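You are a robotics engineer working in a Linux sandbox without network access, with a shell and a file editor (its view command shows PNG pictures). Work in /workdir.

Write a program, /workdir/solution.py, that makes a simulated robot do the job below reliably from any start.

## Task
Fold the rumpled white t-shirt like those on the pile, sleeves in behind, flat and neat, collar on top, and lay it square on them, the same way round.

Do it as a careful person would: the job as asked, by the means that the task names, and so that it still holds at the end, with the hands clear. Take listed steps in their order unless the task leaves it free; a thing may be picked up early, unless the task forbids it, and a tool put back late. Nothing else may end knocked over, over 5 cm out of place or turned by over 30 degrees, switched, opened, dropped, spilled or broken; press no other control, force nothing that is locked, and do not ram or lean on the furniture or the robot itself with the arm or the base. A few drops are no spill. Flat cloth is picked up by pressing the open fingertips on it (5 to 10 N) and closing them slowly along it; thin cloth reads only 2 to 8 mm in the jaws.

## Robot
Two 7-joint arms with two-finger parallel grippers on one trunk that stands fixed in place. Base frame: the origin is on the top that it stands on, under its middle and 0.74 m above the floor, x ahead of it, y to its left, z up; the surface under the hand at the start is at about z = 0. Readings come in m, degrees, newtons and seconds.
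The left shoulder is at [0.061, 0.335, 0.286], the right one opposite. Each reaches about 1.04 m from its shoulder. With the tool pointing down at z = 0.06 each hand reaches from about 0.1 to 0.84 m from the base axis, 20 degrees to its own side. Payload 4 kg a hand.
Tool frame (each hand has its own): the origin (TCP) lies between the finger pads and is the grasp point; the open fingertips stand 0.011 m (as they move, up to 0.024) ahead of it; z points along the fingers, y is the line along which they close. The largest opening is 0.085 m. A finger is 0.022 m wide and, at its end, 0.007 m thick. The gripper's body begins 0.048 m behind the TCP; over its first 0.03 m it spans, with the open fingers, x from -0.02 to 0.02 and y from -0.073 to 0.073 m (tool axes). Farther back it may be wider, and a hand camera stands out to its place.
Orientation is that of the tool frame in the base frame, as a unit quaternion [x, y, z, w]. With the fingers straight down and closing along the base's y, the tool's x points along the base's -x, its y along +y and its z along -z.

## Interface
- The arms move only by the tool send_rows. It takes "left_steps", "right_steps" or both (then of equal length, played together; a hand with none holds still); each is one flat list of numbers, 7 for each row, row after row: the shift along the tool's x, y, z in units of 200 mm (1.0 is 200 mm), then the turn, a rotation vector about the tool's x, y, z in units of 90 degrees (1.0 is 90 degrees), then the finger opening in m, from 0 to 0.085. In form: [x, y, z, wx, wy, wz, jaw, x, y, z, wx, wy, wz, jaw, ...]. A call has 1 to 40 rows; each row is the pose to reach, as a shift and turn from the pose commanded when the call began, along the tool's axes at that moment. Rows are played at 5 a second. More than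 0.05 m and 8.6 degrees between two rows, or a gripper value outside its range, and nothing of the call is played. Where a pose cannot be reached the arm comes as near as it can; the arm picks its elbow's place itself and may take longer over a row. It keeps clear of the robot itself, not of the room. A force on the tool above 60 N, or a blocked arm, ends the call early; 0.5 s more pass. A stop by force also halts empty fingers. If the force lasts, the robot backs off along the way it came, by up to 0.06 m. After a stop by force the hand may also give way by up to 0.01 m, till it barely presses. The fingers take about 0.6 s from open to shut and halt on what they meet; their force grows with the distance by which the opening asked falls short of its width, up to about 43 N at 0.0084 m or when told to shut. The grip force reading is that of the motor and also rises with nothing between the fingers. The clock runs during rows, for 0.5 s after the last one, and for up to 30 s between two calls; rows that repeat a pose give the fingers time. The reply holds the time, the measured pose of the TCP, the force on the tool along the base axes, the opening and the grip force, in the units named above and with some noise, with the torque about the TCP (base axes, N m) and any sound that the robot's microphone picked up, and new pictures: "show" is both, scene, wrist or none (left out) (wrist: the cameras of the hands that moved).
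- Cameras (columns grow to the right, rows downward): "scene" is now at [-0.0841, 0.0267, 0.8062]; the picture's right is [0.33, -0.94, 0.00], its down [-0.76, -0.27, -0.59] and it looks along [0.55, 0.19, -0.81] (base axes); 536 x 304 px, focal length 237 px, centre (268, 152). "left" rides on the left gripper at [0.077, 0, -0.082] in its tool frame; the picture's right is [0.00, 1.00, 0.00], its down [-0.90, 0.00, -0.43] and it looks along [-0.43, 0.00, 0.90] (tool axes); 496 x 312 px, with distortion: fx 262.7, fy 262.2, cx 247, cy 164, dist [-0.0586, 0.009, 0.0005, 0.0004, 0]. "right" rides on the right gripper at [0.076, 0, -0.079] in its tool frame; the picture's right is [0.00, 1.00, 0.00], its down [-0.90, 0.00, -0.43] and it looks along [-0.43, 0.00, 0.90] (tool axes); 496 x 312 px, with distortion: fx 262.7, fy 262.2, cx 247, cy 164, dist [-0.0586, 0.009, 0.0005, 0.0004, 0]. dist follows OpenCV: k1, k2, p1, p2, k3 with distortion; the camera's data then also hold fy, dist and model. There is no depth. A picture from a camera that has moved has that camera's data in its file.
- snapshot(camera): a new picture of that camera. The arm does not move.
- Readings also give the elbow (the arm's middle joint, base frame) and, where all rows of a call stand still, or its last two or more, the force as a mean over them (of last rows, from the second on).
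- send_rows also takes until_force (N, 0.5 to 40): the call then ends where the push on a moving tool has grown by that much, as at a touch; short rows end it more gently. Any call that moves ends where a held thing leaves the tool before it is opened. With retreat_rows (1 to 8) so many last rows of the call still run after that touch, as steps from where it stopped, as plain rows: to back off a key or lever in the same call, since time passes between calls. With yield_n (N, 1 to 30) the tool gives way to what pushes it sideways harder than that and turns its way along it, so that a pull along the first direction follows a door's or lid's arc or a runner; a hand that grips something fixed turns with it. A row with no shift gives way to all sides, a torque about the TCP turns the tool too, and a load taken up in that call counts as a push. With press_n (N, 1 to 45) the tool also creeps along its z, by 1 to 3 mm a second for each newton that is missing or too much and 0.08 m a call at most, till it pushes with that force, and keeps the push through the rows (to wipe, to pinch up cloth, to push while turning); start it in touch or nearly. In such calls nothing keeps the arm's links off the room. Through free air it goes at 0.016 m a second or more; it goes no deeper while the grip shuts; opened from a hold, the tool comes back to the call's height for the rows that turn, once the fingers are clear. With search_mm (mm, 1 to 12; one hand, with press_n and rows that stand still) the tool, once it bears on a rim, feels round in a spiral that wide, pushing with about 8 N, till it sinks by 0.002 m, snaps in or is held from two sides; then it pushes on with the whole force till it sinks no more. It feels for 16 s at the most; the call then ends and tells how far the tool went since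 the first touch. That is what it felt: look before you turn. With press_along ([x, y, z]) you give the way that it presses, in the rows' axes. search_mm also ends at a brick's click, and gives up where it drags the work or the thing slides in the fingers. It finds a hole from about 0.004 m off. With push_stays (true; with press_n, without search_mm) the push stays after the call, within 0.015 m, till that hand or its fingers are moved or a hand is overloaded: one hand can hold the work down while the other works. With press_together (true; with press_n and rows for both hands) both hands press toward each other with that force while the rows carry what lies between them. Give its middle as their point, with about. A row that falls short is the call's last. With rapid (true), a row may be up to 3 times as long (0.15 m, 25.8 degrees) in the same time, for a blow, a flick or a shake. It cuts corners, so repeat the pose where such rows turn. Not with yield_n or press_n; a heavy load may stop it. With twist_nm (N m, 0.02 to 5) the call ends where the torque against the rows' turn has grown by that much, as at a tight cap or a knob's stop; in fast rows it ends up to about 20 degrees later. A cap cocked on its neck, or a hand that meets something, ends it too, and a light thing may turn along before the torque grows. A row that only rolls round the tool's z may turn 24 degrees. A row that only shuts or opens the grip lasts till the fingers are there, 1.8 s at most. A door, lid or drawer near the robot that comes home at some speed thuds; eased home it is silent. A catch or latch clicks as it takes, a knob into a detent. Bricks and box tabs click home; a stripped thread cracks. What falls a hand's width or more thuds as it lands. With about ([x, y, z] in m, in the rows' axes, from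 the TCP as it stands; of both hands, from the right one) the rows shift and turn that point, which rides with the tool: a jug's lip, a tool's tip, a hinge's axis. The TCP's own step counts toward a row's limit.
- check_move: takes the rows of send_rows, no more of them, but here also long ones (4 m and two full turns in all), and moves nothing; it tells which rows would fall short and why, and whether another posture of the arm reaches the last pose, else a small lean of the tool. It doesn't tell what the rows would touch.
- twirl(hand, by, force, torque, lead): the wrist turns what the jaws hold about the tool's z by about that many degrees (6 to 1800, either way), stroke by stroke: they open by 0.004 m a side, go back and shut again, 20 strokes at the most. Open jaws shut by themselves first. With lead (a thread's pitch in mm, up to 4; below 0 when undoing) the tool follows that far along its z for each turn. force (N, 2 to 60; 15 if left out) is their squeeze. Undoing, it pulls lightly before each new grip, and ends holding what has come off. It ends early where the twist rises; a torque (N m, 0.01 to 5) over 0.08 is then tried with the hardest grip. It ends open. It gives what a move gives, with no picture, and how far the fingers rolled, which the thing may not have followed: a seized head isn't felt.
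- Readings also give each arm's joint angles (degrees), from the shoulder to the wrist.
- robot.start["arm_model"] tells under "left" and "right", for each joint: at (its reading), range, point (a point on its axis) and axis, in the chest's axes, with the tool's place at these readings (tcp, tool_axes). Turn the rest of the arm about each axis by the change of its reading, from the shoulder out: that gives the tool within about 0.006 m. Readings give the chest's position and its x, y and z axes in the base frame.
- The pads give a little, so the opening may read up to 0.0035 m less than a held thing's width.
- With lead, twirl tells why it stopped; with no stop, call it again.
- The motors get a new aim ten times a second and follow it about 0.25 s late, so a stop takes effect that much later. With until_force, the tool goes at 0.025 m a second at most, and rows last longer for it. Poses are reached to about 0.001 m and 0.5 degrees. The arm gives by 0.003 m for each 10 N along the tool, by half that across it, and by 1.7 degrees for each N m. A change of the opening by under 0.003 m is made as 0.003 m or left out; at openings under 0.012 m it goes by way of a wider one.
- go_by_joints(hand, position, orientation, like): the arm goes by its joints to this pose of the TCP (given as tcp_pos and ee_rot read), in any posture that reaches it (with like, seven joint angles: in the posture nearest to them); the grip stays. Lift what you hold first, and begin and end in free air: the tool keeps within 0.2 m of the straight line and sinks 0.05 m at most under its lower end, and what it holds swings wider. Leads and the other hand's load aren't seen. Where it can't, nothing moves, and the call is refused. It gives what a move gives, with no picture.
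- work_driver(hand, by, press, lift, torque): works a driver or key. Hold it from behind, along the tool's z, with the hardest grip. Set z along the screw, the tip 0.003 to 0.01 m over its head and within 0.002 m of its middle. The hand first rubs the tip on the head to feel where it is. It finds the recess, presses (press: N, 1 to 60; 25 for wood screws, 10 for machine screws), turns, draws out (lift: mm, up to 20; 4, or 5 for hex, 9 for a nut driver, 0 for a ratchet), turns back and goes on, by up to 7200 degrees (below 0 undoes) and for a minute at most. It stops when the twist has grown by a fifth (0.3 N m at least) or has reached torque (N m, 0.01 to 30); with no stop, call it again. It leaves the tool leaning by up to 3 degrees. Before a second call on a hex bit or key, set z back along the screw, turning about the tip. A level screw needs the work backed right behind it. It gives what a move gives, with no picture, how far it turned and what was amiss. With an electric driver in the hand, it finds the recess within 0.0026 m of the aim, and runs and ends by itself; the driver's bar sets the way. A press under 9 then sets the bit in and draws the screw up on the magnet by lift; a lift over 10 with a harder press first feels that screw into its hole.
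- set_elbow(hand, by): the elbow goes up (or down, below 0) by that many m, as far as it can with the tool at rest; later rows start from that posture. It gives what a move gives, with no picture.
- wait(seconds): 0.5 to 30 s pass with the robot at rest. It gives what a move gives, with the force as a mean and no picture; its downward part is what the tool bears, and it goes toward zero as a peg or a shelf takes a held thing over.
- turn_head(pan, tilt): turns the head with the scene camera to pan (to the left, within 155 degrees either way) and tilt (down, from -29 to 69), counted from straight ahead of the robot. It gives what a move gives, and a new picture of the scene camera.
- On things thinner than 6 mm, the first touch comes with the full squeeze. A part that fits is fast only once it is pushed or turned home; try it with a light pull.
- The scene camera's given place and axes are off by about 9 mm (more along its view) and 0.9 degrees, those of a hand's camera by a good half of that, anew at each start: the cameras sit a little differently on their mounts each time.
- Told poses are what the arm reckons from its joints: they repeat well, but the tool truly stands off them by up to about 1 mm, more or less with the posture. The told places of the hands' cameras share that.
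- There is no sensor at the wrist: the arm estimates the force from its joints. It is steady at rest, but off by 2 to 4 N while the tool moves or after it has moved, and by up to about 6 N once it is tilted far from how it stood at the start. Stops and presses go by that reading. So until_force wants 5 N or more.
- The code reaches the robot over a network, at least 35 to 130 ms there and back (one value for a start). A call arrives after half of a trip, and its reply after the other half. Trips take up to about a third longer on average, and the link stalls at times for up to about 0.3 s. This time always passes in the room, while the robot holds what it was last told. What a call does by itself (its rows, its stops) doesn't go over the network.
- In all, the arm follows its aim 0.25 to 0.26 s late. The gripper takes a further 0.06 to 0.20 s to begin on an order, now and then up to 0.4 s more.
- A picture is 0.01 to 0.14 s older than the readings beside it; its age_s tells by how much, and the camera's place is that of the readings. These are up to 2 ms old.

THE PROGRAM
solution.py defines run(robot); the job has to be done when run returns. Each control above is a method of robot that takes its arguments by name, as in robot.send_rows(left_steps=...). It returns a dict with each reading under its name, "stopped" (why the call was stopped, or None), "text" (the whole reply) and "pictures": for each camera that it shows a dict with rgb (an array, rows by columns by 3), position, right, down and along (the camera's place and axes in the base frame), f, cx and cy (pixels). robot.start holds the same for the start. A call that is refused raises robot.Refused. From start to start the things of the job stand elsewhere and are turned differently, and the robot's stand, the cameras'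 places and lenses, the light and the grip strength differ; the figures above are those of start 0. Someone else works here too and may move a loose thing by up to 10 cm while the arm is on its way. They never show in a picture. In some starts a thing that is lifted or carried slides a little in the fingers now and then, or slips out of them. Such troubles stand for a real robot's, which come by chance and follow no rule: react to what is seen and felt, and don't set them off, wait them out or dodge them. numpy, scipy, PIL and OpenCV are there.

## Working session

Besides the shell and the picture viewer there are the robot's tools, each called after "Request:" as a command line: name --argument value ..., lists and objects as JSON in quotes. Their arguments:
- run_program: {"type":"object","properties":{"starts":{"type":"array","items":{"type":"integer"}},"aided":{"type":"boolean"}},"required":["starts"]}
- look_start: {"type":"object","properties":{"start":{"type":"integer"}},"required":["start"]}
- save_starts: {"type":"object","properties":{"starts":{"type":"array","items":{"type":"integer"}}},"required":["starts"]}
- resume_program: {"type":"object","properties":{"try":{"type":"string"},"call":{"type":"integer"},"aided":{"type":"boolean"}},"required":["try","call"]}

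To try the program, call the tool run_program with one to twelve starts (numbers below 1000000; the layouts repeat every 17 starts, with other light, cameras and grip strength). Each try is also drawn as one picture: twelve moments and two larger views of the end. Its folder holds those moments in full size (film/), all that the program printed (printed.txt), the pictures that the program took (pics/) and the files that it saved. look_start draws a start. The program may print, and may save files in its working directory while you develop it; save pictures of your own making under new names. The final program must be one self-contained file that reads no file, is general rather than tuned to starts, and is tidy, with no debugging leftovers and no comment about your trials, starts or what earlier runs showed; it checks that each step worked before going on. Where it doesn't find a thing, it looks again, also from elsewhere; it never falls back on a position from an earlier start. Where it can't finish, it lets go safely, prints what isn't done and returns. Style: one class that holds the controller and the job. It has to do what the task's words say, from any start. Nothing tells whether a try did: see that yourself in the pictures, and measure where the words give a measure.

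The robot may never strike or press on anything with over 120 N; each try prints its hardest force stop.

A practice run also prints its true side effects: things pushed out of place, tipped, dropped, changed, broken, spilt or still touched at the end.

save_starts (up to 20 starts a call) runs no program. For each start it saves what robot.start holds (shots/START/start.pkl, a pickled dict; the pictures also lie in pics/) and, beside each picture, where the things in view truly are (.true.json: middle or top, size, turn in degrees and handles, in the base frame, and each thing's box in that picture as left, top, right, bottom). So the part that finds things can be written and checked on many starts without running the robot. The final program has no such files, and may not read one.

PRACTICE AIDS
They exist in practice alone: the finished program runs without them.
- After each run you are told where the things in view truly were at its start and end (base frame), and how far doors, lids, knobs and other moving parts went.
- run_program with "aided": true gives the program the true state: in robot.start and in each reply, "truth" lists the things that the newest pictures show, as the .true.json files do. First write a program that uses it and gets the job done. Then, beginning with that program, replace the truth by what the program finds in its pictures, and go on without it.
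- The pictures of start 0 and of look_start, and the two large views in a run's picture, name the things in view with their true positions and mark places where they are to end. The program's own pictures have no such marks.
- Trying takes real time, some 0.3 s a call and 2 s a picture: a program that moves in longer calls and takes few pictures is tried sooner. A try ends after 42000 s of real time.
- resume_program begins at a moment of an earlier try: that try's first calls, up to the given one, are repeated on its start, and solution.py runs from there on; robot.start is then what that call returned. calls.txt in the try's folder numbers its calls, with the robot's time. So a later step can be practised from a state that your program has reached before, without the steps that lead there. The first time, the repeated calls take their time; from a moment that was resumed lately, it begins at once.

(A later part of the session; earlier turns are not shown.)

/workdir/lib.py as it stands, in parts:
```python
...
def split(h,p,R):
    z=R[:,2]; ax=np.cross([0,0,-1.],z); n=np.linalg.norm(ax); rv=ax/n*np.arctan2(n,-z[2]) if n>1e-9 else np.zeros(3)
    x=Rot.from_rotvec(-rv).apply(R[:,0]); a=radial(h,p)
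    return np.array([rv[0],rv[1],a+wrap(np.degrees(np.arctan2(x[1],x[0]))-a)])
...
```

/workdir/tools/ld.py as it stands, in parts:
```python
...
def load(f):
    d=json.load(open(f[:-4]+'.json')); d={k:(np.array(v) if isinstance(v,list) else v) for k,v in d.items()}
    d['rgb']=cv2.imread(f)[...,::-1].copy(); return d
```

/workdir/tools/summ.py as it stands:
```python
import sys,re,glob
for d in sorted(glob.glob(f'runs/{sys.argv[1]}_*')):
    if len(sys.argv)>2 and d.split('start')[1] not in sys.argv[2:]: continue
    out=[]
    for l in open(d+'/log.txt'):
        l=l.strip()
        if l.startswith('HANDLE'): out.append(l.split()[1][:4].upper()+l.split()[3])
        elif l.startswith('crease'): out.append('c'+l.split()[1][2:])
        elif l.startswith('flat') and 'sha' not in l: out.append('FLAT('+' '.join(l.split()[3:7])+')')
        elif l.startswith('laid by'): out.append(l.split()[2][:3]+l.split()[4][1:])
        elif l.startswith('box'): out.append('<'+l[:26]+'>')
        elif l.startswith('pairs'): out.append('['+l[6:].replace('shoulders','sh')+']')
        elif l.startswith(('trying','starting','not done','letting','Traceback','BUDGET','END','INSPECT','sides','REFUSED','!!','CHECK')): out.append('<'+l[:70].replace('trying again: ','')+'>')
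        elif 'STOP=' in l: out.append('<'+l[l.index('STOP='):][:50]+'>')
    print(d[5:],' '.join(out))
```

```bash
cd /workdir && ls runs/020_start257 runs/020_start257/film | head -90 | paste -sd' '; ls runs/020_start257/pics | wc -l; tail -5 runs/020_start257/calls.txt | cut -c1-200
```

```text
runs/020_start257: calls.txt film film.png log.txt look024.pkl look046.pkl look054.pkl look067.pkl look079.pkl look092.pkl look107.pkl look122.pkl look139.pkl look149.pkl look163.pkl look176.pkl look185.pkl look196.pkl look207.pkl look211.pkl look219.pkl look221.pkl pics printed.txt solution.py v01_draw_out.png v02_draw_out.png v03_open_up.png v04_pair.png v05_flat.png v06_pair.png v07_flat.png v08_pair.png v09_flat.png v10_side.png v11_side.png v12_packet.png v13_packet.png v14_end_on.pkl v14_end_on.png v15_load.png v16_end_obl.pkl v16_end_obl.png v17_end_on.pkl v17_end_on.png v18_load.png v19_end_obl.pkl v19_end_obl.png v20_end_on.pkl v20_end_on.png v21_load.png v22_end_obl.pkl v22_end_obl.png v23_end_on.pkl v23_end_on.png v24_load.png v25_end_on.pkl v25_end_on.png v26_load.png v27_end_on.pkl v27_end_on.png v28_load.png v29_end_side0.pkl v29_end_side0.png v30_end_side1.pkl v30_end_side1.png v31_end_side2.pkl v31_end_side2.png  runs/020_start257/film: 00_0s.png 01_11s.png 02_35s.png 03_52s.png 04_85s.png 05_139s.png 06_186s.png 07_286s.png 08_372s.png 09_467s.png 10_653s.png 11_690s.png
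174
225 682.8 s send_rows
226 686.1 s go_by_joints
227 686.8 s send_rows
228 689.3 s go_by_joints
229 690.1 s send_rows
```

```bash
cd /workdir && cat > tools/pk.py <<'E'
import sys,re,ast,numpy as np
run=sys.argv[1]
import glob
for d in sorted(glob.glob(f'runs/{run}_start*')):
    k=d.split('start')[1]
    if len(sys.argv)>2 and k not in sys.argv[2].split(','): continue
    L=open(d+'/log.txt').read().split('\n'); T=None; box=None
    def loc(T,c,w):
        f=lambda p:(lambda z:f'({z.real*100:.1f},{z.imag*100:.1f},{p[2]*100:.1f})')((complex(p[0],p[1])-c)/w)
        return 'hem '+f(T['own_corners'][0])+f(T['own_corners'][1])+' sl '+f(T['own_corners'][2])+f(T['own_corners'][3])+' neck '+f(T['neck'])+f" top {T['top_z']} open {T['lies_open']}"
    P=None; pend=None
    for l in L:
        if l.startswith('   TRUE'):
            T=ast.literal_eval(l[8:])
            if pend: print(k,'  load',loc(T,*pend)); pend=None
        m=re.match(r'packet (\S+) fill (\S+) \((\S+),(\S+)\) (\S+)',l)
        if m: P=(l,complex(float(m[3]),float(m[4])),np.exp(1j*np.radians(float(m[5]))),T)
        if l.startswith('CARRY') and P: print(k,P[0][:28],l[6:],loc(P[3],P[1],P[2])); P=None
        if l.startswith('box') and 'overhang' in l:
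            t=re.findall(r'\(\[(\S+), (\S+), (\S+)\], (\S+)\)',l); t=max(t,key=lambda x:float(x[2])) if t else None
            if t: pend=(complex(float(t[0]),float(t[1])),np.exp(1j*np.radians(float(t[3])+90)))
E
python3 tools/pk.py 020 281,257,294,266,284,265,260,264
```

```text
257 packet 0.209x0.182 fill 0.89 sides collar up hem (9.8,2.6,0.8)(10.0,-3.7,1.6) sl (3.3,-4.7,0.9)(-0.3,4.8,0.9) neck (9.5,0.7,0.8) top 0.041 open 0.24
257   load hem (9.2,1.7,5.5)(8.9,-2.2,5.6) sl (2.4,-4.1,5.0)(-0.8,4.6,5.0) neck (9.6,0.3,5.1) top 0.08 open 0.24
257   load hem (7.5,0.4,5.3)(-4.8,10.5,0.9) sl (-2.5,-1.6,4.9)(-1.8,5.2,6.3) neck (8.1,-0.6,4.3) top 0.091 open 0.25
257   load hem (7.2,0.5,5.3)(-4.6,10.5,0.7) sl (-3.8,0.2,4.7)(-8.5,10.3,6.0) neck (7.8,-0.8,4.3) top 0.096 open 0.26
260 packet 0.221x0.193 fill 0.90 end collar down hem (7.6,-2.4,0.7)(8.7,2.2,0.3) sl (1.5,-3.4,1.8)(2.6,-3.9,1.7) neck (10.6,0.3,0.2) top 0.038 open 0.27
260   load hem (3.8,10.6,4.5)(7.4,-2.4,5.7) sl (-8.7,-13.1,1.9)(-9.1,-14.1,1.8) neck (-5.7,-22.4,0.2) top 0.087 open 0.37
260   load hem (4.6,9.9,4.7)(7.5,-2.4,5.6) sl (-8.6,-13.2,2.0)(-9.0,-14.1,1.8) neck (-5.7,-22.4,0.2) top 0.087 open 0.36
260   load hem (4.4,9.8,4.7)(7.6,-2.4,5.6) sl (-8.2,-13.1,1.9)(-8.7,-14.1,1.8) neck (-4.8,-22.3,0.2) top 0.087 open 0.36
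264 packet 0.217x0.189 fill 0.95 end collar down hem (9.5,-2.7,0.5)(10.6,3.9,0.3) sl (1.4,3.3,1.1)(1.5,-6.6,1.6) neck (9.7,0.6,0.2) top 0.034 open 0.26
264   load hem (8.7,3.7,6.4)(9.8,-3.5,7.3) sl (-5.5,-14.4,1.8)(-15.0,-10.9,1.9) neck (-10.0,-21.3,0.2) top 0.088 open 0.4
264   load hem (8.8,2.2,5.4)(10.1,-4.3,7.0) sl (-5.5,-14.4,1.8)(-15.0,-11.0,2.0) neck (-10.0,-21.3,0.2) top 0.087 open 0.4
264   load hem (9.8,2.5,5.7)(12.3,-2.7,6.4) sl (-5.1,-13.8,1.8)(-14.7,-10.9,2.0) neck (-9.3,-20.8,0.2) top 0.086 open 0.4
265 packet 0.190x0.190 fill 0.92 end collar up hem (8.8,2.8,1.4)(9.4,-1.2,1.4) sl (-4.8,-7.1,3.7)(-1.6,5.3,0.9) neck (7.3,1.3,4.7) top 0.062 open 0.24
265   load hem (7.4,3.3,6.2)(8.9,-1.4,5.1) sl (-8.6,-10.0,4.6)(-2.5,5.2,5.1) neck (8.6,1.5,5.9) top 0.093 open 0.26
265   load hem (3.1,6.7,4.3)(-7.3,7.5,4.5) sl (-5.9,-10.2,1.3)(-2.4,7.7,6.3) neck (8.1,0.5,4.3) top 0.098 open 0.28
265   load hem (3.2,6.8,4.3)(-7.3,7.6,4.5) sl (-6.1,-10.0,1.1)(-2.4,7.7,6.3) neck (8.1,0.4,4.9) top 0.093 open 0.28
266 packet 0.205x0.191 fill 0.94 corners collar up hem (10.0,1.3,3.0)(7.9,-3.6,1.9) sl (-5.6,-6.5,1.4)(-2.0,4.9,0.9) neck (8.7,-0.3,2.9) top 0.046 open 0.25
266   load hem (-1.3,-9.9,0.2)(6.4,-3.4,5.6) sl (-6.8,-8.7,7.5)(-6.0,7.1,4.3) neck (8.8,-0.5,4.3) top 0.119 open 0.26
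266   load hem (-2.8,-9.4,3.3)(3.3,-1.2,4.6) sl (-6.3,-7.6,7.3)(-5.7,9.6,0.5) neck (8.9,0.2,4.3) top 0.103 open 0.3
266   load hem (-2.8,-9.5,3.3)(3.4,-1.2,4.9) sl (-7.8,-10.0,5.7)(-6.0,9.6,0.7) neck (9.1,0.4,4.3) top 0.091 open 0.32
281 packet 0.215x0.206 fill 0.89 sides collar up hem (8.4,1.2,0.6)(8.4,-3.7,1.1) sl (-1.4,-7.2,1.0)(2.1,6.4,1.8) neck (9.8,-0.2,0.6) top 0.039 open 0.28
281   load hem (-2.1,-11.0,3.0)(-5.5,-13.7,1.3) sl (-3.5,-10.2,4.5)(-4.7,6.3,4.5) neck (10.3,-0.4,4.3) top 0.081 open 0.36
281   load hem (-2.0,-11.0,3.1)(-4.2,-11.4,1.0) sl (-3.3,-10.1,4.6)(-4.5,6.4,4.4) neck (11.1,0.5,4.3) top 0.076 open 0.35
284 packet 0.207x0.192 fill 0.91 end collar up hem (9.1,2.8,1.0)(9.2,-2.6,1.8) sl (-0.8,-1.4,1.1)(3.0,8.7,0.8) neck (9.9,-1.2,1.4) top 0.041 open 0.27
284   load hem (7.6,3.0,5.4)(7.9,-1.7,4.9) sl (-1.4,1.3,5.5)(1.5,8.6,5.0) neck (8.8,-0.9,4.4) top 0.078 open 0.27
284   load hem (4.1,5.4,4.3)(-4.9,9.6,2.9) sl (-6.4,-2.6,5.2)(2.2,6.9,6.1) neck (8.8,-0.5,4.3) top 0.09 open 0.29
284   load hem (0.9,8.2,4.3)(-5.1,9.6,2.3) sl (-5.3,-5.2,5.1)(-1.8,10.7,4.8) neck (8.0,-1.1,4.3) top 0.087 open 0.32
294 packet 0.205x0.194 fill 0.92 corners collar up hem (6.7,3.2,1.9)(8.8,-1.5,0.7) sl (5.3,-6.4,0.9)(-4.9,2.0,2.3) neck (8.8,0.6,2.3) top 0.055 open 0.26
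294   load hem (6.3,2.7,6.4)(7.1,0.2,4.9) sl (2.9,-5.2,5.0)(-6.4,2.1,6.6) neck (7.8,1.2,5.9) top 0.09 open 0.24
294   load hem (2.1,5.6,4.3)(-5.2,9.9,1.3) sl (-2.9,-6.3,4.2)(-6.0,1.8,7.5) neck (9.2,0.1,4.3) top 0.099 open 0.27
```

```bash
cd /workdir && python3 - <<'E'
import glob,re,cv2,numpy as np,os
T=[]
for k in (281,257,266,294):
    L=open(f'runs/020_start{k}/log.txt').read()
    m=re.search(r'\[(\d+)\][^\n]*move<approach<handle<carry',L); n=int(m[1])
    fs=sorted(glob.glob(f'runs/020_start{k}/pics/*.png'))
    nums=[int(os.path.basename(f)[:3]) for f in fs]
    # two-hand pictures
    pairs=[i for i in range(len(fs)-1) if nums[i]==nums[i+1] and 'left' in fs[i] and 'right' in fs[i+1]]
    print(k,n,[nums[i] for i in pairs])
    on=sorted(glob.glob(f'runs/020_start{k}/v*_end_on.png'))[0]
    c=[i for i in pairs][-3 if k!=294 else -2]
    row=[cv2.imread(fs[c]),cv2.imread(fs[c+1]),cv2.resize(cv2.imread(on)[70:226,124:372],(496,312),interpolation=cv2.INTER_CUBIC)]
    cv2.putText(row[0],f'{k} {nums[c]}',(2,14),0,0.5,(0,0,255),1); T.append(np.hstack(row))
cv2.imwrite('view/s.png',np.vstack(T))
E
```

```text
281 185 [0, 73, 102, 117, 131, 150, 165, 179, 193, 220, 233, 253]
257 179 [0, 89, 104, 121, 137, 155, 174, 184, 213, 225, 237]
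266 155 [0, 89, 104, 122, 137, 153, 163, 188, 200, 213]
294 200 [0, 77, 101, 112, 127, 142, 155, 169, 199, 209, 236, 250]
```

View /workdir/view/s.png

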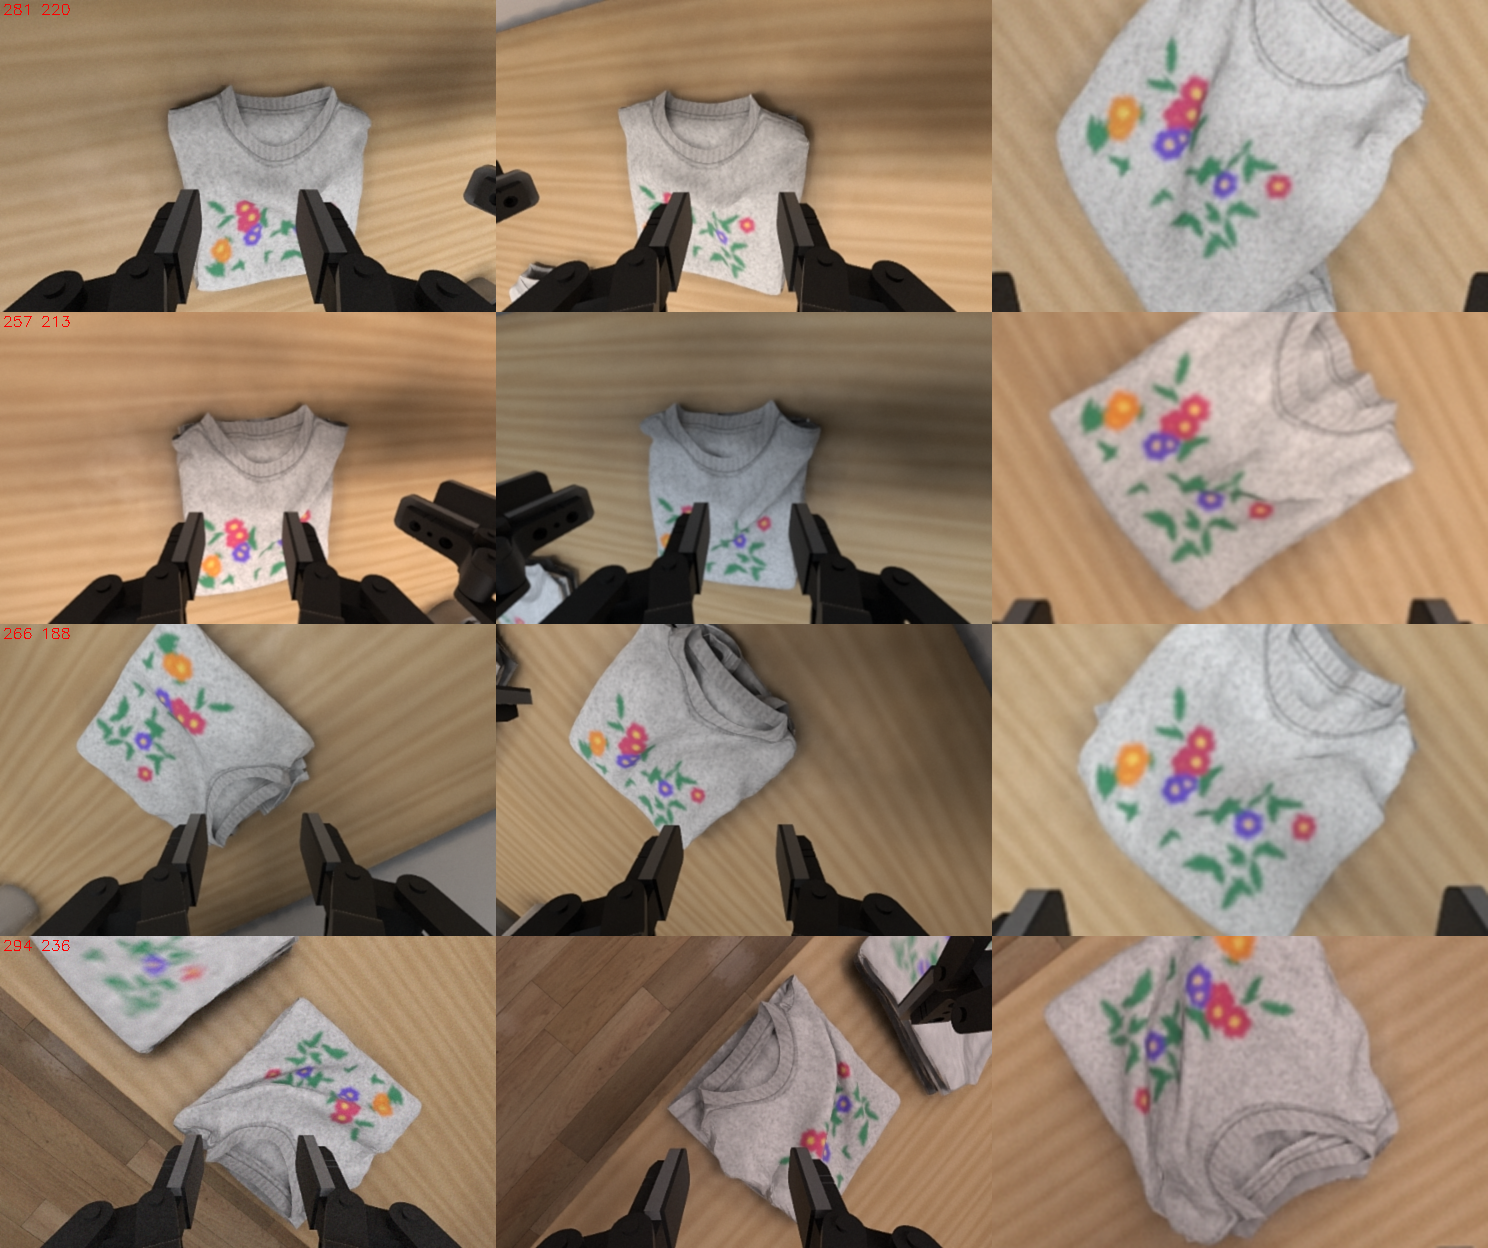

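```bash
cd /workdir && python3 - <<'E'
import glob,pickle,cv2,numpy as np
T=[]
for k in (257,284,294,265):
    row=[]
    for tag in ('on','obl'):
        f=sorted(glob.glob(f'runs/020_start{k}/v*_end_{tag}.pkl'))[0]; p,pile=pickle.load(open(f,'rb'))
        r=np.array([pile['centre'].real,pile['centre'].imag,0.05])-p['position']; d=r@p['along']; u=p['cx']+p['f']*(r@p['right'])/d; v=p['cy']+p['f']*(r@p['down'])/d
        n=int(0.34*p['f']/d); im=cv2.getRectSubPix(np.ascontiguousarray(p['rgb'][...,::-1]),(n,n),(float(u),float(v))); row.append(cv2.resize(im,(380,380),interpolation=cv2.INTER_CUBIC))
    cv2.putText(row[0],str(k),(2,14),0,0.5,(0,0,255),1); T.append(np.hstack(row))
cv2.imwrite('view/s.png',np.vstack([np.hstack(T[:2]),np.hstack(T[2:])]))
E
```

```text
(no output)
```

View /workdir/view/s.png

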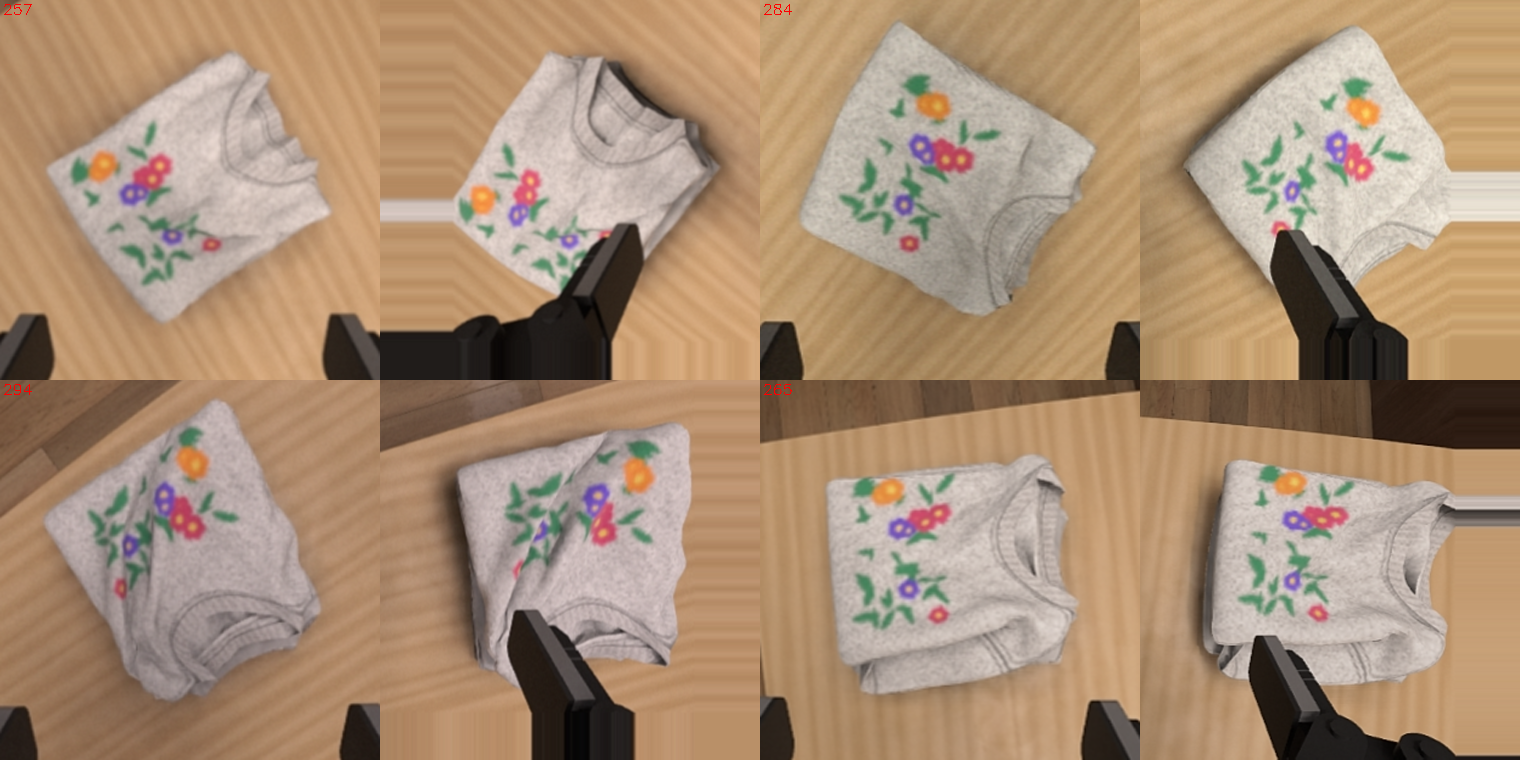

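```bash
cd /workdir && python3 tools/strips.py 020 && cp view/s.png view/s2.png; python3 -c "
import cv2; print(cv2.imread('/workdir/view/s2.png').shape)"
```

```text
(1914, 1350, 3)
```

View /workdir/view/s2.png

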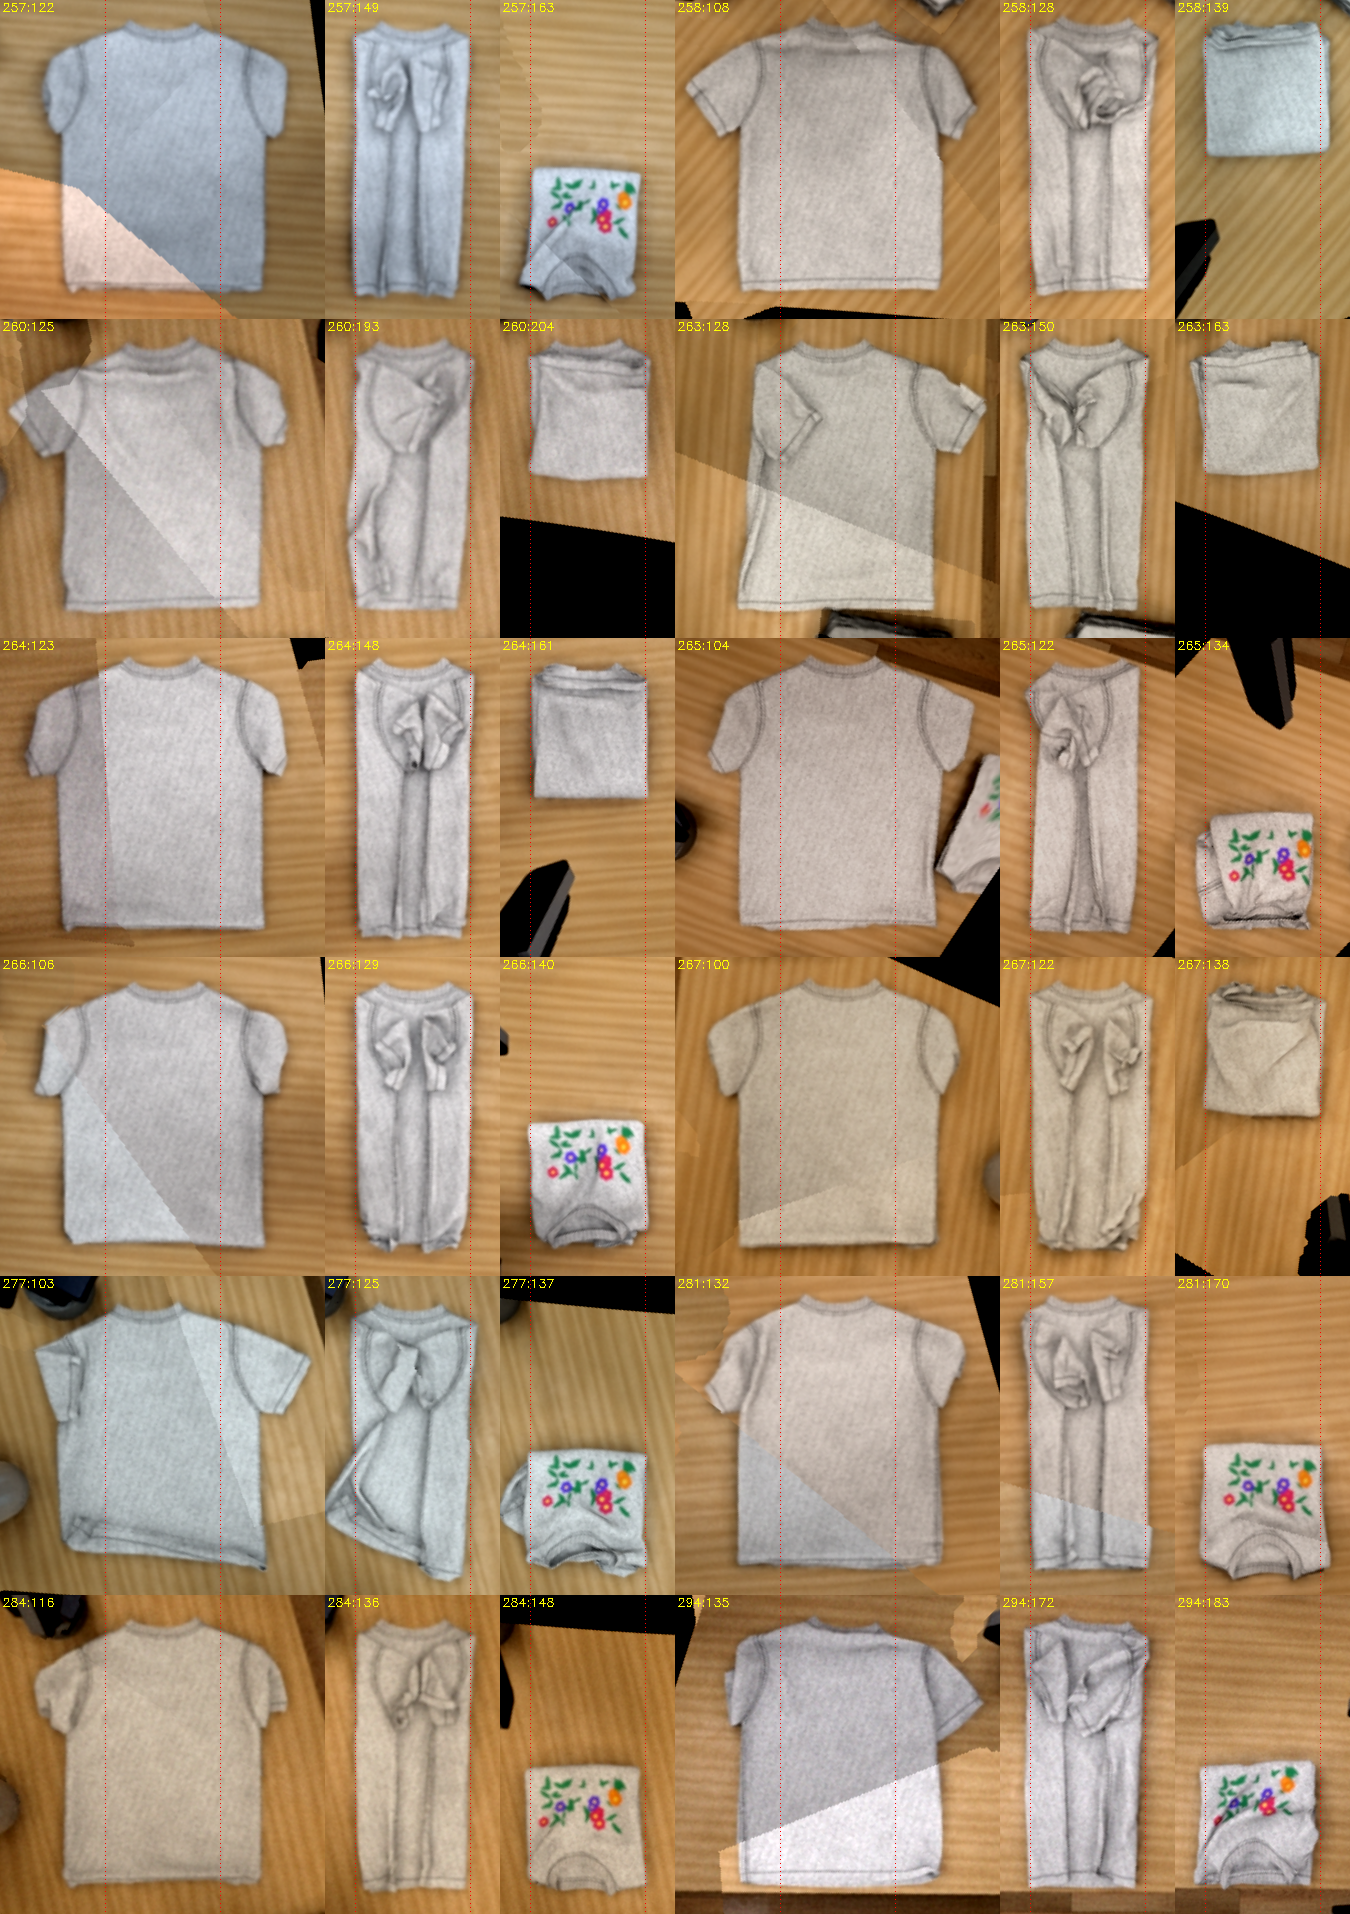

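```bash
cd /workdir && for k in 257 284 294 265; do grep -A1 "^box.*overhang" runs/020_start$k/log.txt | head -2 | cut -c1-420; done; grep -B3 "^packet" runs/020_start264/log.txt | grep TRUE | tail -1; ls runs/020_start257/pics | tail -4; python3 -c "
import json,glob
print(open(sorted(glob.glob('/workdir/shots/2/pics/*scene*.true.json'))[0]).read()[:1800])"
```

```text
box ['overhang', 'run'] (0.540,0.441) -44 0.211x0.178 z 0.049 fill 0.92 [([0.541, 0.439, 0.031], -134.0), ([0.549, 0.442, 0.01], -136.0)]
   TRUE {'centre': [0.539, 0.445, 0.056], 'corners': [[0.531, 0.573, 0.048], [0.41, 0.443, 0.044], [0.549, 0.317, 0.067], [0.661, 0.432, 0.049]], 'top_z': 0.08, 'own_corners': [[0.619, 0.387, 0.055], [0.59, 0.361, 0.056], [0.53, 0.393, 0.05], [0.567, 0.478, 0.05]], 'lies_open': 0.24, 'neck': [0.612, 0.374, 0.051]}
box ['overhang', 'run'] (0.517,-0.386) -127 0.221x0.201 z 0.049 fill 0.93 [([0.51, -0.393, 0.031], 144.0), ([0.513, -0.404, 0.01], 141.0)]
   TRUE {'centre': [0.527, -0.386, 0.054], 'corners': [[0.658, -0.366, 0.052], [0.506, -0.255, 0.051], [0.395, -0.402, 0.057], [0.539, -0.516, 0.061]], 'top_z': 0.078, 'own_corners': [[0.49, -0.472, 0.054], [0.45, -0.447, 0.049], [0.529, -0.389, 0.055], [0.571, -0.456, 0.05]], 'lies_open': 0.27, 'neck': [0.451, -0.459, 0.044]}
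box ['overhang', 'run'] (0.560,-0.247) -142 0.221x0.194 z 0.052 fill 0.90 [([0.549, -0.249, 0.031], 128.0), ([0.539, -0.253, 0.01], 126.0)]
   TRUE {'centre': [0.566, -0.241, 0.057], 'corners': [[0.576, -0.115, 0.052], [0.435, -0.237, 0.049], [0.538, -0.367, 0.052], [0.69, -0.256, 0.059]], 'top_z': 0.09, 'own_corners': [[0.516, -0.309, 0.064], [0.494, -0.294, 0.049], [0.494, -0.226, 0.05], [0.612, -0.226, 0.066]], 'lies_open': 0.24, 'neck': [0.495, -0.306, 0.059]}
box ['overhang', 'run'] (0.484,-0.253) -137 0.217x0.200 z 0.052 fill 0.93 [([0.482, -0.257, 0.031], 132.0), ([0.475, -0.264, 0.01], 129.0)]
   TRUE {'centre': [0.499, -0.25, 0.056], 'corners': [[0.621, -0.248, 0.06], [0.488, -0.123, 0.059], [0.373, -0.265, 0.043], [0.473, -0.376, 0.079]], 'top_z': 0.093, 'own_corners': [[0.449, -0.331, 0.062], [0.406, -0.306, 0.051], [0.479, -0.125, 0.046], [0.536, -0.279, 0.051]], 'lies_open': 0.26, 'neck': [0.428, -0.326, 0.059]}
   TRUE {'centre': [0.328, 0.19, 0.012], 'corners': [[0.195, 0.21, 0.006], [0.316, 0.058, 0.017], [0.457, 0.166, 0.02], [0.341, 0.318, 0.003]], 'top_z': 0.034, 'own_corners': [[0.287, 0.285, 0.005], [0.228, 0.254, 0.003], [0.288, 0.184, 0.011], [0.367, 0.245, 0.016]], 'lies_open': 0.26, 'neck': [0.26, 0.267, 0.002]}
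264_left.json
264_left.png
267_left.json
267_left.png
{"time_s": 0.0, "things": [{"name": "white printed t-shirt", "centre": [0.378, 0.324, 0.024], "corners": [[0.376, 0.453, 0.012], [0.29, 0.264, 0.011], [0.399, 0.208, 0.002], [0.468, 0.406, 0.027]], "top_z": 0.068, "own_corners": [[0.394, 0.35, 0.001], [0.37, 0.343, 0.001], [0.361, 0.272, 0.001], [0.331, 0.391, 0.007]], "lies_open": 0.23, "neck": [0.422, 0.282, 0.01], "box": [288, 93, 346, 146]}, {"name": "folded t-shirt", "centre": [0.475, 0.603, 0.031], "size": [0.189, 0.229, 0.021], "yaw": -132.0, "tilt": 0, "foot_top_z": [0.021, 0.042], "box": [270, 49, 313, 83]}, {"name": "folded t-shirt", "centre": [0.486, 0.599, 0.01], "size": [0.189, 0.229, 0.021], "yaw": -135.0, "tilt": 0, "foot_top_z": [-0.002, 0.022], "box": [268, 59, 314, 86]}]}
```

```bash
cd /workdir && python3 tools/summ.py 020 260,277,294,266 | cut -c1-200 | head -150
```

```text
(no output)
```

```bash
cd /workdir && cat tools/summ.py; python3 tools/summ.py 020 260 277 294 | cut -c1-190 | head -120
```

```text
import sys,re,glob
for d in sorted(glob.glob(f'runs/{sys.argv[1]}_*')):
    if len(sys.argv)>2 and d.split('start')[1] not in sys.argv[2:]: continue
    out=[]
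    for l in open(d+'/log.txt'):
        l=l.strip()
        if l.startswith('HANDLE'): out.append(l.split()[1][:4].upper()+l.split()[3])
        elif l.startswith('crease'): out.append('c'+l.split()[1][2:])
        elif l.startswith('flat') and 'sha' not in l: out.append('FLAT('+' '.join(l.split()[3:7])+')')
        elif l.startswith('laid by'): out.append(l.split()[2][:3]+l.split()[4][1:])
        elif l.startswith('box'): out.append('<'+l[:26]+'>')
        elif l.startswith('pairs'): out.append('['+l[6:].replace('shoulders','sh')+']')
        elif l.startswith(('trying','starting','not done','letting','Traceback','BUDGET','END','INSPECT','sides','REFUSED','!!','CHECK')): out.append('<'+l[:70].replace('trying again: ','')+'>')
        elif 'STOP=' in l: out.append('<'+l[l.index('STOP='):][:50]+'>')
    print(d[5:],' '.join(out))
020_start260 <STOP=stopped in row 9 (right hand): the force on t> c.53 [] DRAW0.5 DRAW0.3 OPEN0.1 c.87 [sh-down] sho.065 LAY_1.5 FLAT(ple1.1 cor2.3 end0.0 pla2.0) c.95 [sh-down] sho.065 LAY_
020_start277 <STOP=stopped in row 15 (right hand): the force on > c.56 [] DRAW0.2 OPEN0.5 c.92 [hem-up] hem.065 LAY_3.7 FLAT(ple0.7 cor1.0 end1.3 pla0.4) c.92 [sh-down hem-down] sho.065 LAY_
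020_start294 <STOP=stopped in row 18 (right hand): the force on > c.55 [] DRAW0.4 OPEN0.1 c.83 [] DRAW0.5 OPEN0.0 c.90 [hem-up] hem.065 LAY_5.0 FLAT(ple0.5 cor0.0 end0.4 pla1.8) c.94 [sh-dow
```

```bash
cd /workdir && python3 tools/summ.py 020 | sed 's/<STOP=stopped in row [0-9]* ([a-z]* hand): the force on[ th]*>//; s/<box[^>]*>//g; s/<REFUSED[^>]*>//g' | sed 's/CARR.*//' | cut -c1-760
```

```text
020_start257  c.60 [] DRAW0.1 DRAW0.1 OPEN0.3 c.94 [hem-down] hem.065 LAY_5.1 FLAT(ple0.0 cor1.3 end2.4 pla0.0) c.94 [sh-down hem-down] sho.065 LAY_1.6 FLAT(ple0.0 cor0.1 end0.0 pla0.0) c.94 [hem-down] hem.065 LAY_1.0 FLAT(ple0.0 cor0.0 end0.0 pla0.0) FOLD0.3 <sides 1.000 0.085 m0.93 -3 (-0.003,0.010) (0.523,-0.040)> FOLD0.3 <sides 0.093 0.085 m0.95 1 (-0.002,-0.002) (0.526,-0.040)> FOLD1.7 
020_start258  c.60 [] DRAW0.1 DRAW0.1 OPEN0.2 c.87 [sh-down] sho.13 LAY_1.0 FLAT(ple0.2 cor0.1 end0.0 pla1.1) c.93 [sh-down hem-down] sho.13 LAY_1.2 FLAT(ple0.0 cor0.0 end0.0 pla1.1) c.91 [sh-down hem-down] sho.13 LAY_1.2 FLAT(ple0.0 cor0.0 end0.0 pla0.3) FOLD0.0 <sides 1.000 0.099 m0.95 -1 (0.000,0.005) (0.468,-0.293)> FOLD0.2 <sides 0.095 0.099 m0.94 1 (0.001,-0.005) (0.472,-0.289)> FOLD2.0 
020_start260  c.53 [] DRAW0.5 DRAW0.3 OPEN0.1 c.87 [sh-down] sho.065 LAY_1.5 FLAT(ple1.1 cor2.3 end0.0 pla2.0) c.95 [sh-down] sho.065 LAY_1.4 FLAT(ple0.0 cor0.1 end0.0 pla1.0) c.94 [sh-down hem-down] sho.065 LAY_1.4 FLAT(ple0.0 cor0.0 end0.0 pla1.1) FOLD0.0 <sides 1.000 0.088 m0.94 -2 (-0.003,0.009) (0.407,-0.344)> FOLD1.6  <the left hand cannot get there: it found no way there; n> <sides 0.960 0.088 m0.94 0 (-0.000,-0.001) (0.408,-0.344)> FOLD1.5  <the left hand cannot get there: it found no way there; n> <sides 0.313 0.088 m0.95 0 (0.000,0.000) (0.408,-0.344)> FOLD1.5  <the left hand cannot get there: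 it found no way there; n> <sides 0.279 0.088 m0.95 0 (0.000,0.000) (0.407,-0.344)> FOLD3.7  <the left hand cannot get there: it found no way there; n
020_start263  c.60 [] DRAW0.3 DRAW0.3 OPEN0.5 c.87 [sh-down] sho.065 LAY_7.5 FLAT(ple1.0 cor0.5 end0.7 pla0.2) c.93 [sh-down hem-down] hem.13 LAY_5.4 FLAT(ple1.3 cor1.1 end1.8 pla0.2) c.92 [sh-down hem-down] sho.13 LAY_4.0 FLAT(ple1.3 cor0.0 end0.0 pla0.2) FOLD0.0 <sides 1.000 0.076 m0.89 -1 (0.001,-0.007) (0.460,-0.254)> FOLD0.3 <sides 0.109 0.076 m0.95 0 (0.004,-0.002) (0.459,-0.250)> FOLD4.7 
020_start264  c.62 [] DRAW0.2 DRAW0.1 OPEN0.4 c.88 [hem-up] hem.065 LAY_0.6 c.93 [sh-up hem-up] sho.065 LAY_4.4 FLAT(ple0.2 cor0.0 end0.0 pla0.2) c.95 [hem-down] hem.065 LAY_1.5 FLAT(ple0.0 cor0.0 end0.0 pla0.0) FOLD0.1 <sides 1.000 0.096 m0.94 -1 (-0.003,0.009) (0.502,-0.066)> FOLD0.1 <sides 0.085 0.096 m0.93 0 (0.003,-0.003) (0.503,-0.062)> FOLD1.6 
020_start265  c.53 [] DRAW0.7 DRAW0.8 OPEN18.0 <the arms cannot do that there> OPEN3.2 c.90 [sh-down] sho.065 LAY_7.3 FLAT(ple0.0 cor0.1 end0.0 pla0.2) c.96 [hem-down] hem.065 LAY_4.6 FLAT(ple0.0 cor0.0 end0.0 pla0.5) FOLD2.0 <sides 1.000 0.079 m0.94 -1 (-0.004,0.004) (0.167,-0.262)> FOLD4.4 <sides 0.085 0.079 m0.94 0 (-0.004,0.002) (0.164,-0.265)> FOLD6.3 
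020_start266  c.53 [] DRAW0.1 DRAW0.1 OPEN0.2 c.88 [sh-up] sho.13 LAY_2.5 FLAT(ple1.1 cor0.3 end0.5 pla0.2) c.94 [sh-down hem-down] hem.065 LAY_1.0 FLAT(ple0.0 cor0.0 end0.0 pla0.0) FOLD0.3 <sides 1.000 0.094 m0.95 -1 (-0.000,0.006) (0.523,-0.036)> FOLD0.1 <sides 0.088 0.094 m0.95 1 (-0.003,-0.002) (0.526,-0.036)> FOLD1.7 
020_start267  c.58 [] DRAW0.3 OPEN0.4 c.86 [sh-up] sho.13 LAY_2.8 FLAT(ple3.7 cor1.0 end0.1 pla1.4) c.93 [sh-down hem-down] hem.065 LAY_5.6 FLAT(ple0.0 cor0.0 end0.0 pla0.4) FOLD0.0 <sides 0.090 1.000 m0.94 1 (-0.004,-0.006) (0.144,-0.051)> FOLD0.8 <sides 0.090 0.097 m0.94 -1 (-0.002,0.005) (0.145,-0.046)> FOLD10.9 
020_start277  c.56 [] DRAW0.2 OPEN0.5 c.92 [hem-up] hem.065 LAY_3.7 FLAT(ple0.7 cor1.0 end1.3 pla0.4) c.92 [sh-down hem-down] sho.065 LAY_7.6 <!! left hand out of reach, approached as far as the arm can: row 2 (ro> <a move ended early: out of reach> FLAT(ple0.6 cor1.1 end1.3 pla0.4) c.92 [sh-down hem-down] sho.065 LAY_7.5 <!! left hand out of reach, approached as far as the arm can: row 2 (ro> <a move ended early: out of reach> FLAT(ple0.7 cor0.7 end1.0 pla0.4) FOLD0.3 <sides 1.000 0.092 m0.90 -1 (-0.008,0.009) (0.340,-0.322)> FOLD0.7 <sides 0.104 0.092 m0.89 -2 (-0.000,0.002) (0.338,-0.323)> FOLD4.2 <starting over: the folded shirt is out of shape> c.49 [] DRAW0.2 DRAW0.5 DRAW0.3 OPEN0.1 c.55 [] DRAW0.3 OPEN0.1 c.89 [sh-up] sho.13 LAY_2.7 FLAT(ple0.
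020_start281  c.67 [] DRAW0.2 OPEN1.1 c.80 [] DRAW0.1 OPEN0.4 c.88 [hem-up] hem.065 LAY_0.7 FLAT(ple1.2 cor0.4 end1.1 pla0.0) c.94 [sh-down hem-down] sho.065 LAY_1.5 FLAT(ple0.0 cor0.0 end0.9 pla0.0) c.93 [hem-down] hem.065 LAY_1.8 FLAT(ple0.2 cor0.0 end0.0 pla0.0) FOLD0.4 <sides 1.000 0.097 m0.94 0 (0.000,0.003) (0.522,-0.050)> FOLD0.0 <sides 0.094 0.097 m0.95 2 (-0.005,-0.007) (0.530,-0.049)> FOLD0.7 
020_start284  c.46 [] DRAW0.2 DRAW0.2 OPEN0.4 c.88 [sh-up] sho.065 LAY_2.1 FLAT(ple0.1 cor2.5 end0.7 pla0.5) c.94 [sh-down] sho.065 LAY_5.9 FLAT(ple0.2 cor0.0 end0.1 pla0.2) c.96 [hem-down] hem.065 LAY_4.9 FLAT(ple0.0 cor0.0 end0.0 pla0.5) FOLD0.0 <sides 1.000 0.089 m0.95 -1 (-0.004,0.003) (0.363,-0.307)> FOLD3.0 <sides 0.094 0.089 m0.95 1 (-0.004,-0.002) (0.367,-0.310)> FOLD3.1 
020_start294  c.55 [] DRAW0.4 OPEN0.1 c.83 [] DRAW0.5 OPEN0.0 c.90 [hem-up] hem.065 LAY_5.0 FLAT(ple0.5 cor0.0 end0.4 pla1.8) c.94 [sh-down hem-down] sho.065 LAY_2.6 FLAT(ple0.0 cor0.0 end0.8 pla0.6) c.95 [hem-down] hem.065 LAY_3.2 FLAT(ple0.1 cor0.0 end0.0 pla1.5) c.94 [sh-down hem-down] sho.065 LAY_3.1 FLAT(ple0.0 cor0.0 end0.2 pla0.6) FOLD0.4 <sides 0.110 1.000 m0.95 2 (0.008,-0.013) (0.466,0.029)> FOLD0.4 <the cloth was not caught> <sides 0.103 1.000 m0.95 -1 (-0.009,0.008) (0.478,0.030)> FOLD0.4 <sides 0.103 0.082 m0.94 -2 (0.004,0.009) (0.481,0.021)> FOLD1.8 
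```

```bash
cd /workdir && python3 - <<'E'
import glob,re,cv2,numpy as np,os,json
T=[]
for k in (257,266,267,264,284,281,265,294):
    L=open(f'runs/020_start{k}/log.txt').read()
    m=re.search(r't=(\S+) real=\S+ \d+ move<approach<handle<fold_in_half',L); t=float(m[1])
    fs=[f for f in sorted(glob.glob(f'runs/020_start{k}/pics/*.json')) if 'true' not in f]
    ts=np.array([json.load(open(f)).get('time_s',0) for f in fs]); c=np.flatnonzero(np.abs(ts-t)<0.4)
    row=[cv2.imread(fs[i].replace('.json','.png'))[0:312,60:436] for i in c[:2]]
    cv2.putText(row[0],f'{k}',(2,14),0,0.5,(0,0,255),1); T.append(np.hstack(row))
    print(k,re.findall(r'go<pinch<handle\n(.*)\n(.*)',L[m.end():])[0].__str__().replace('     ','')[:230])
cv2.imwrite('view/s.png',np.vstack([np.hstack(T[i:i+2]) for i in range(0,8,2)]))
E
```

```text
Traceback (most recent call last):
  File "<stdin>", line 9, in <module>
IndexError: list index out of range
```

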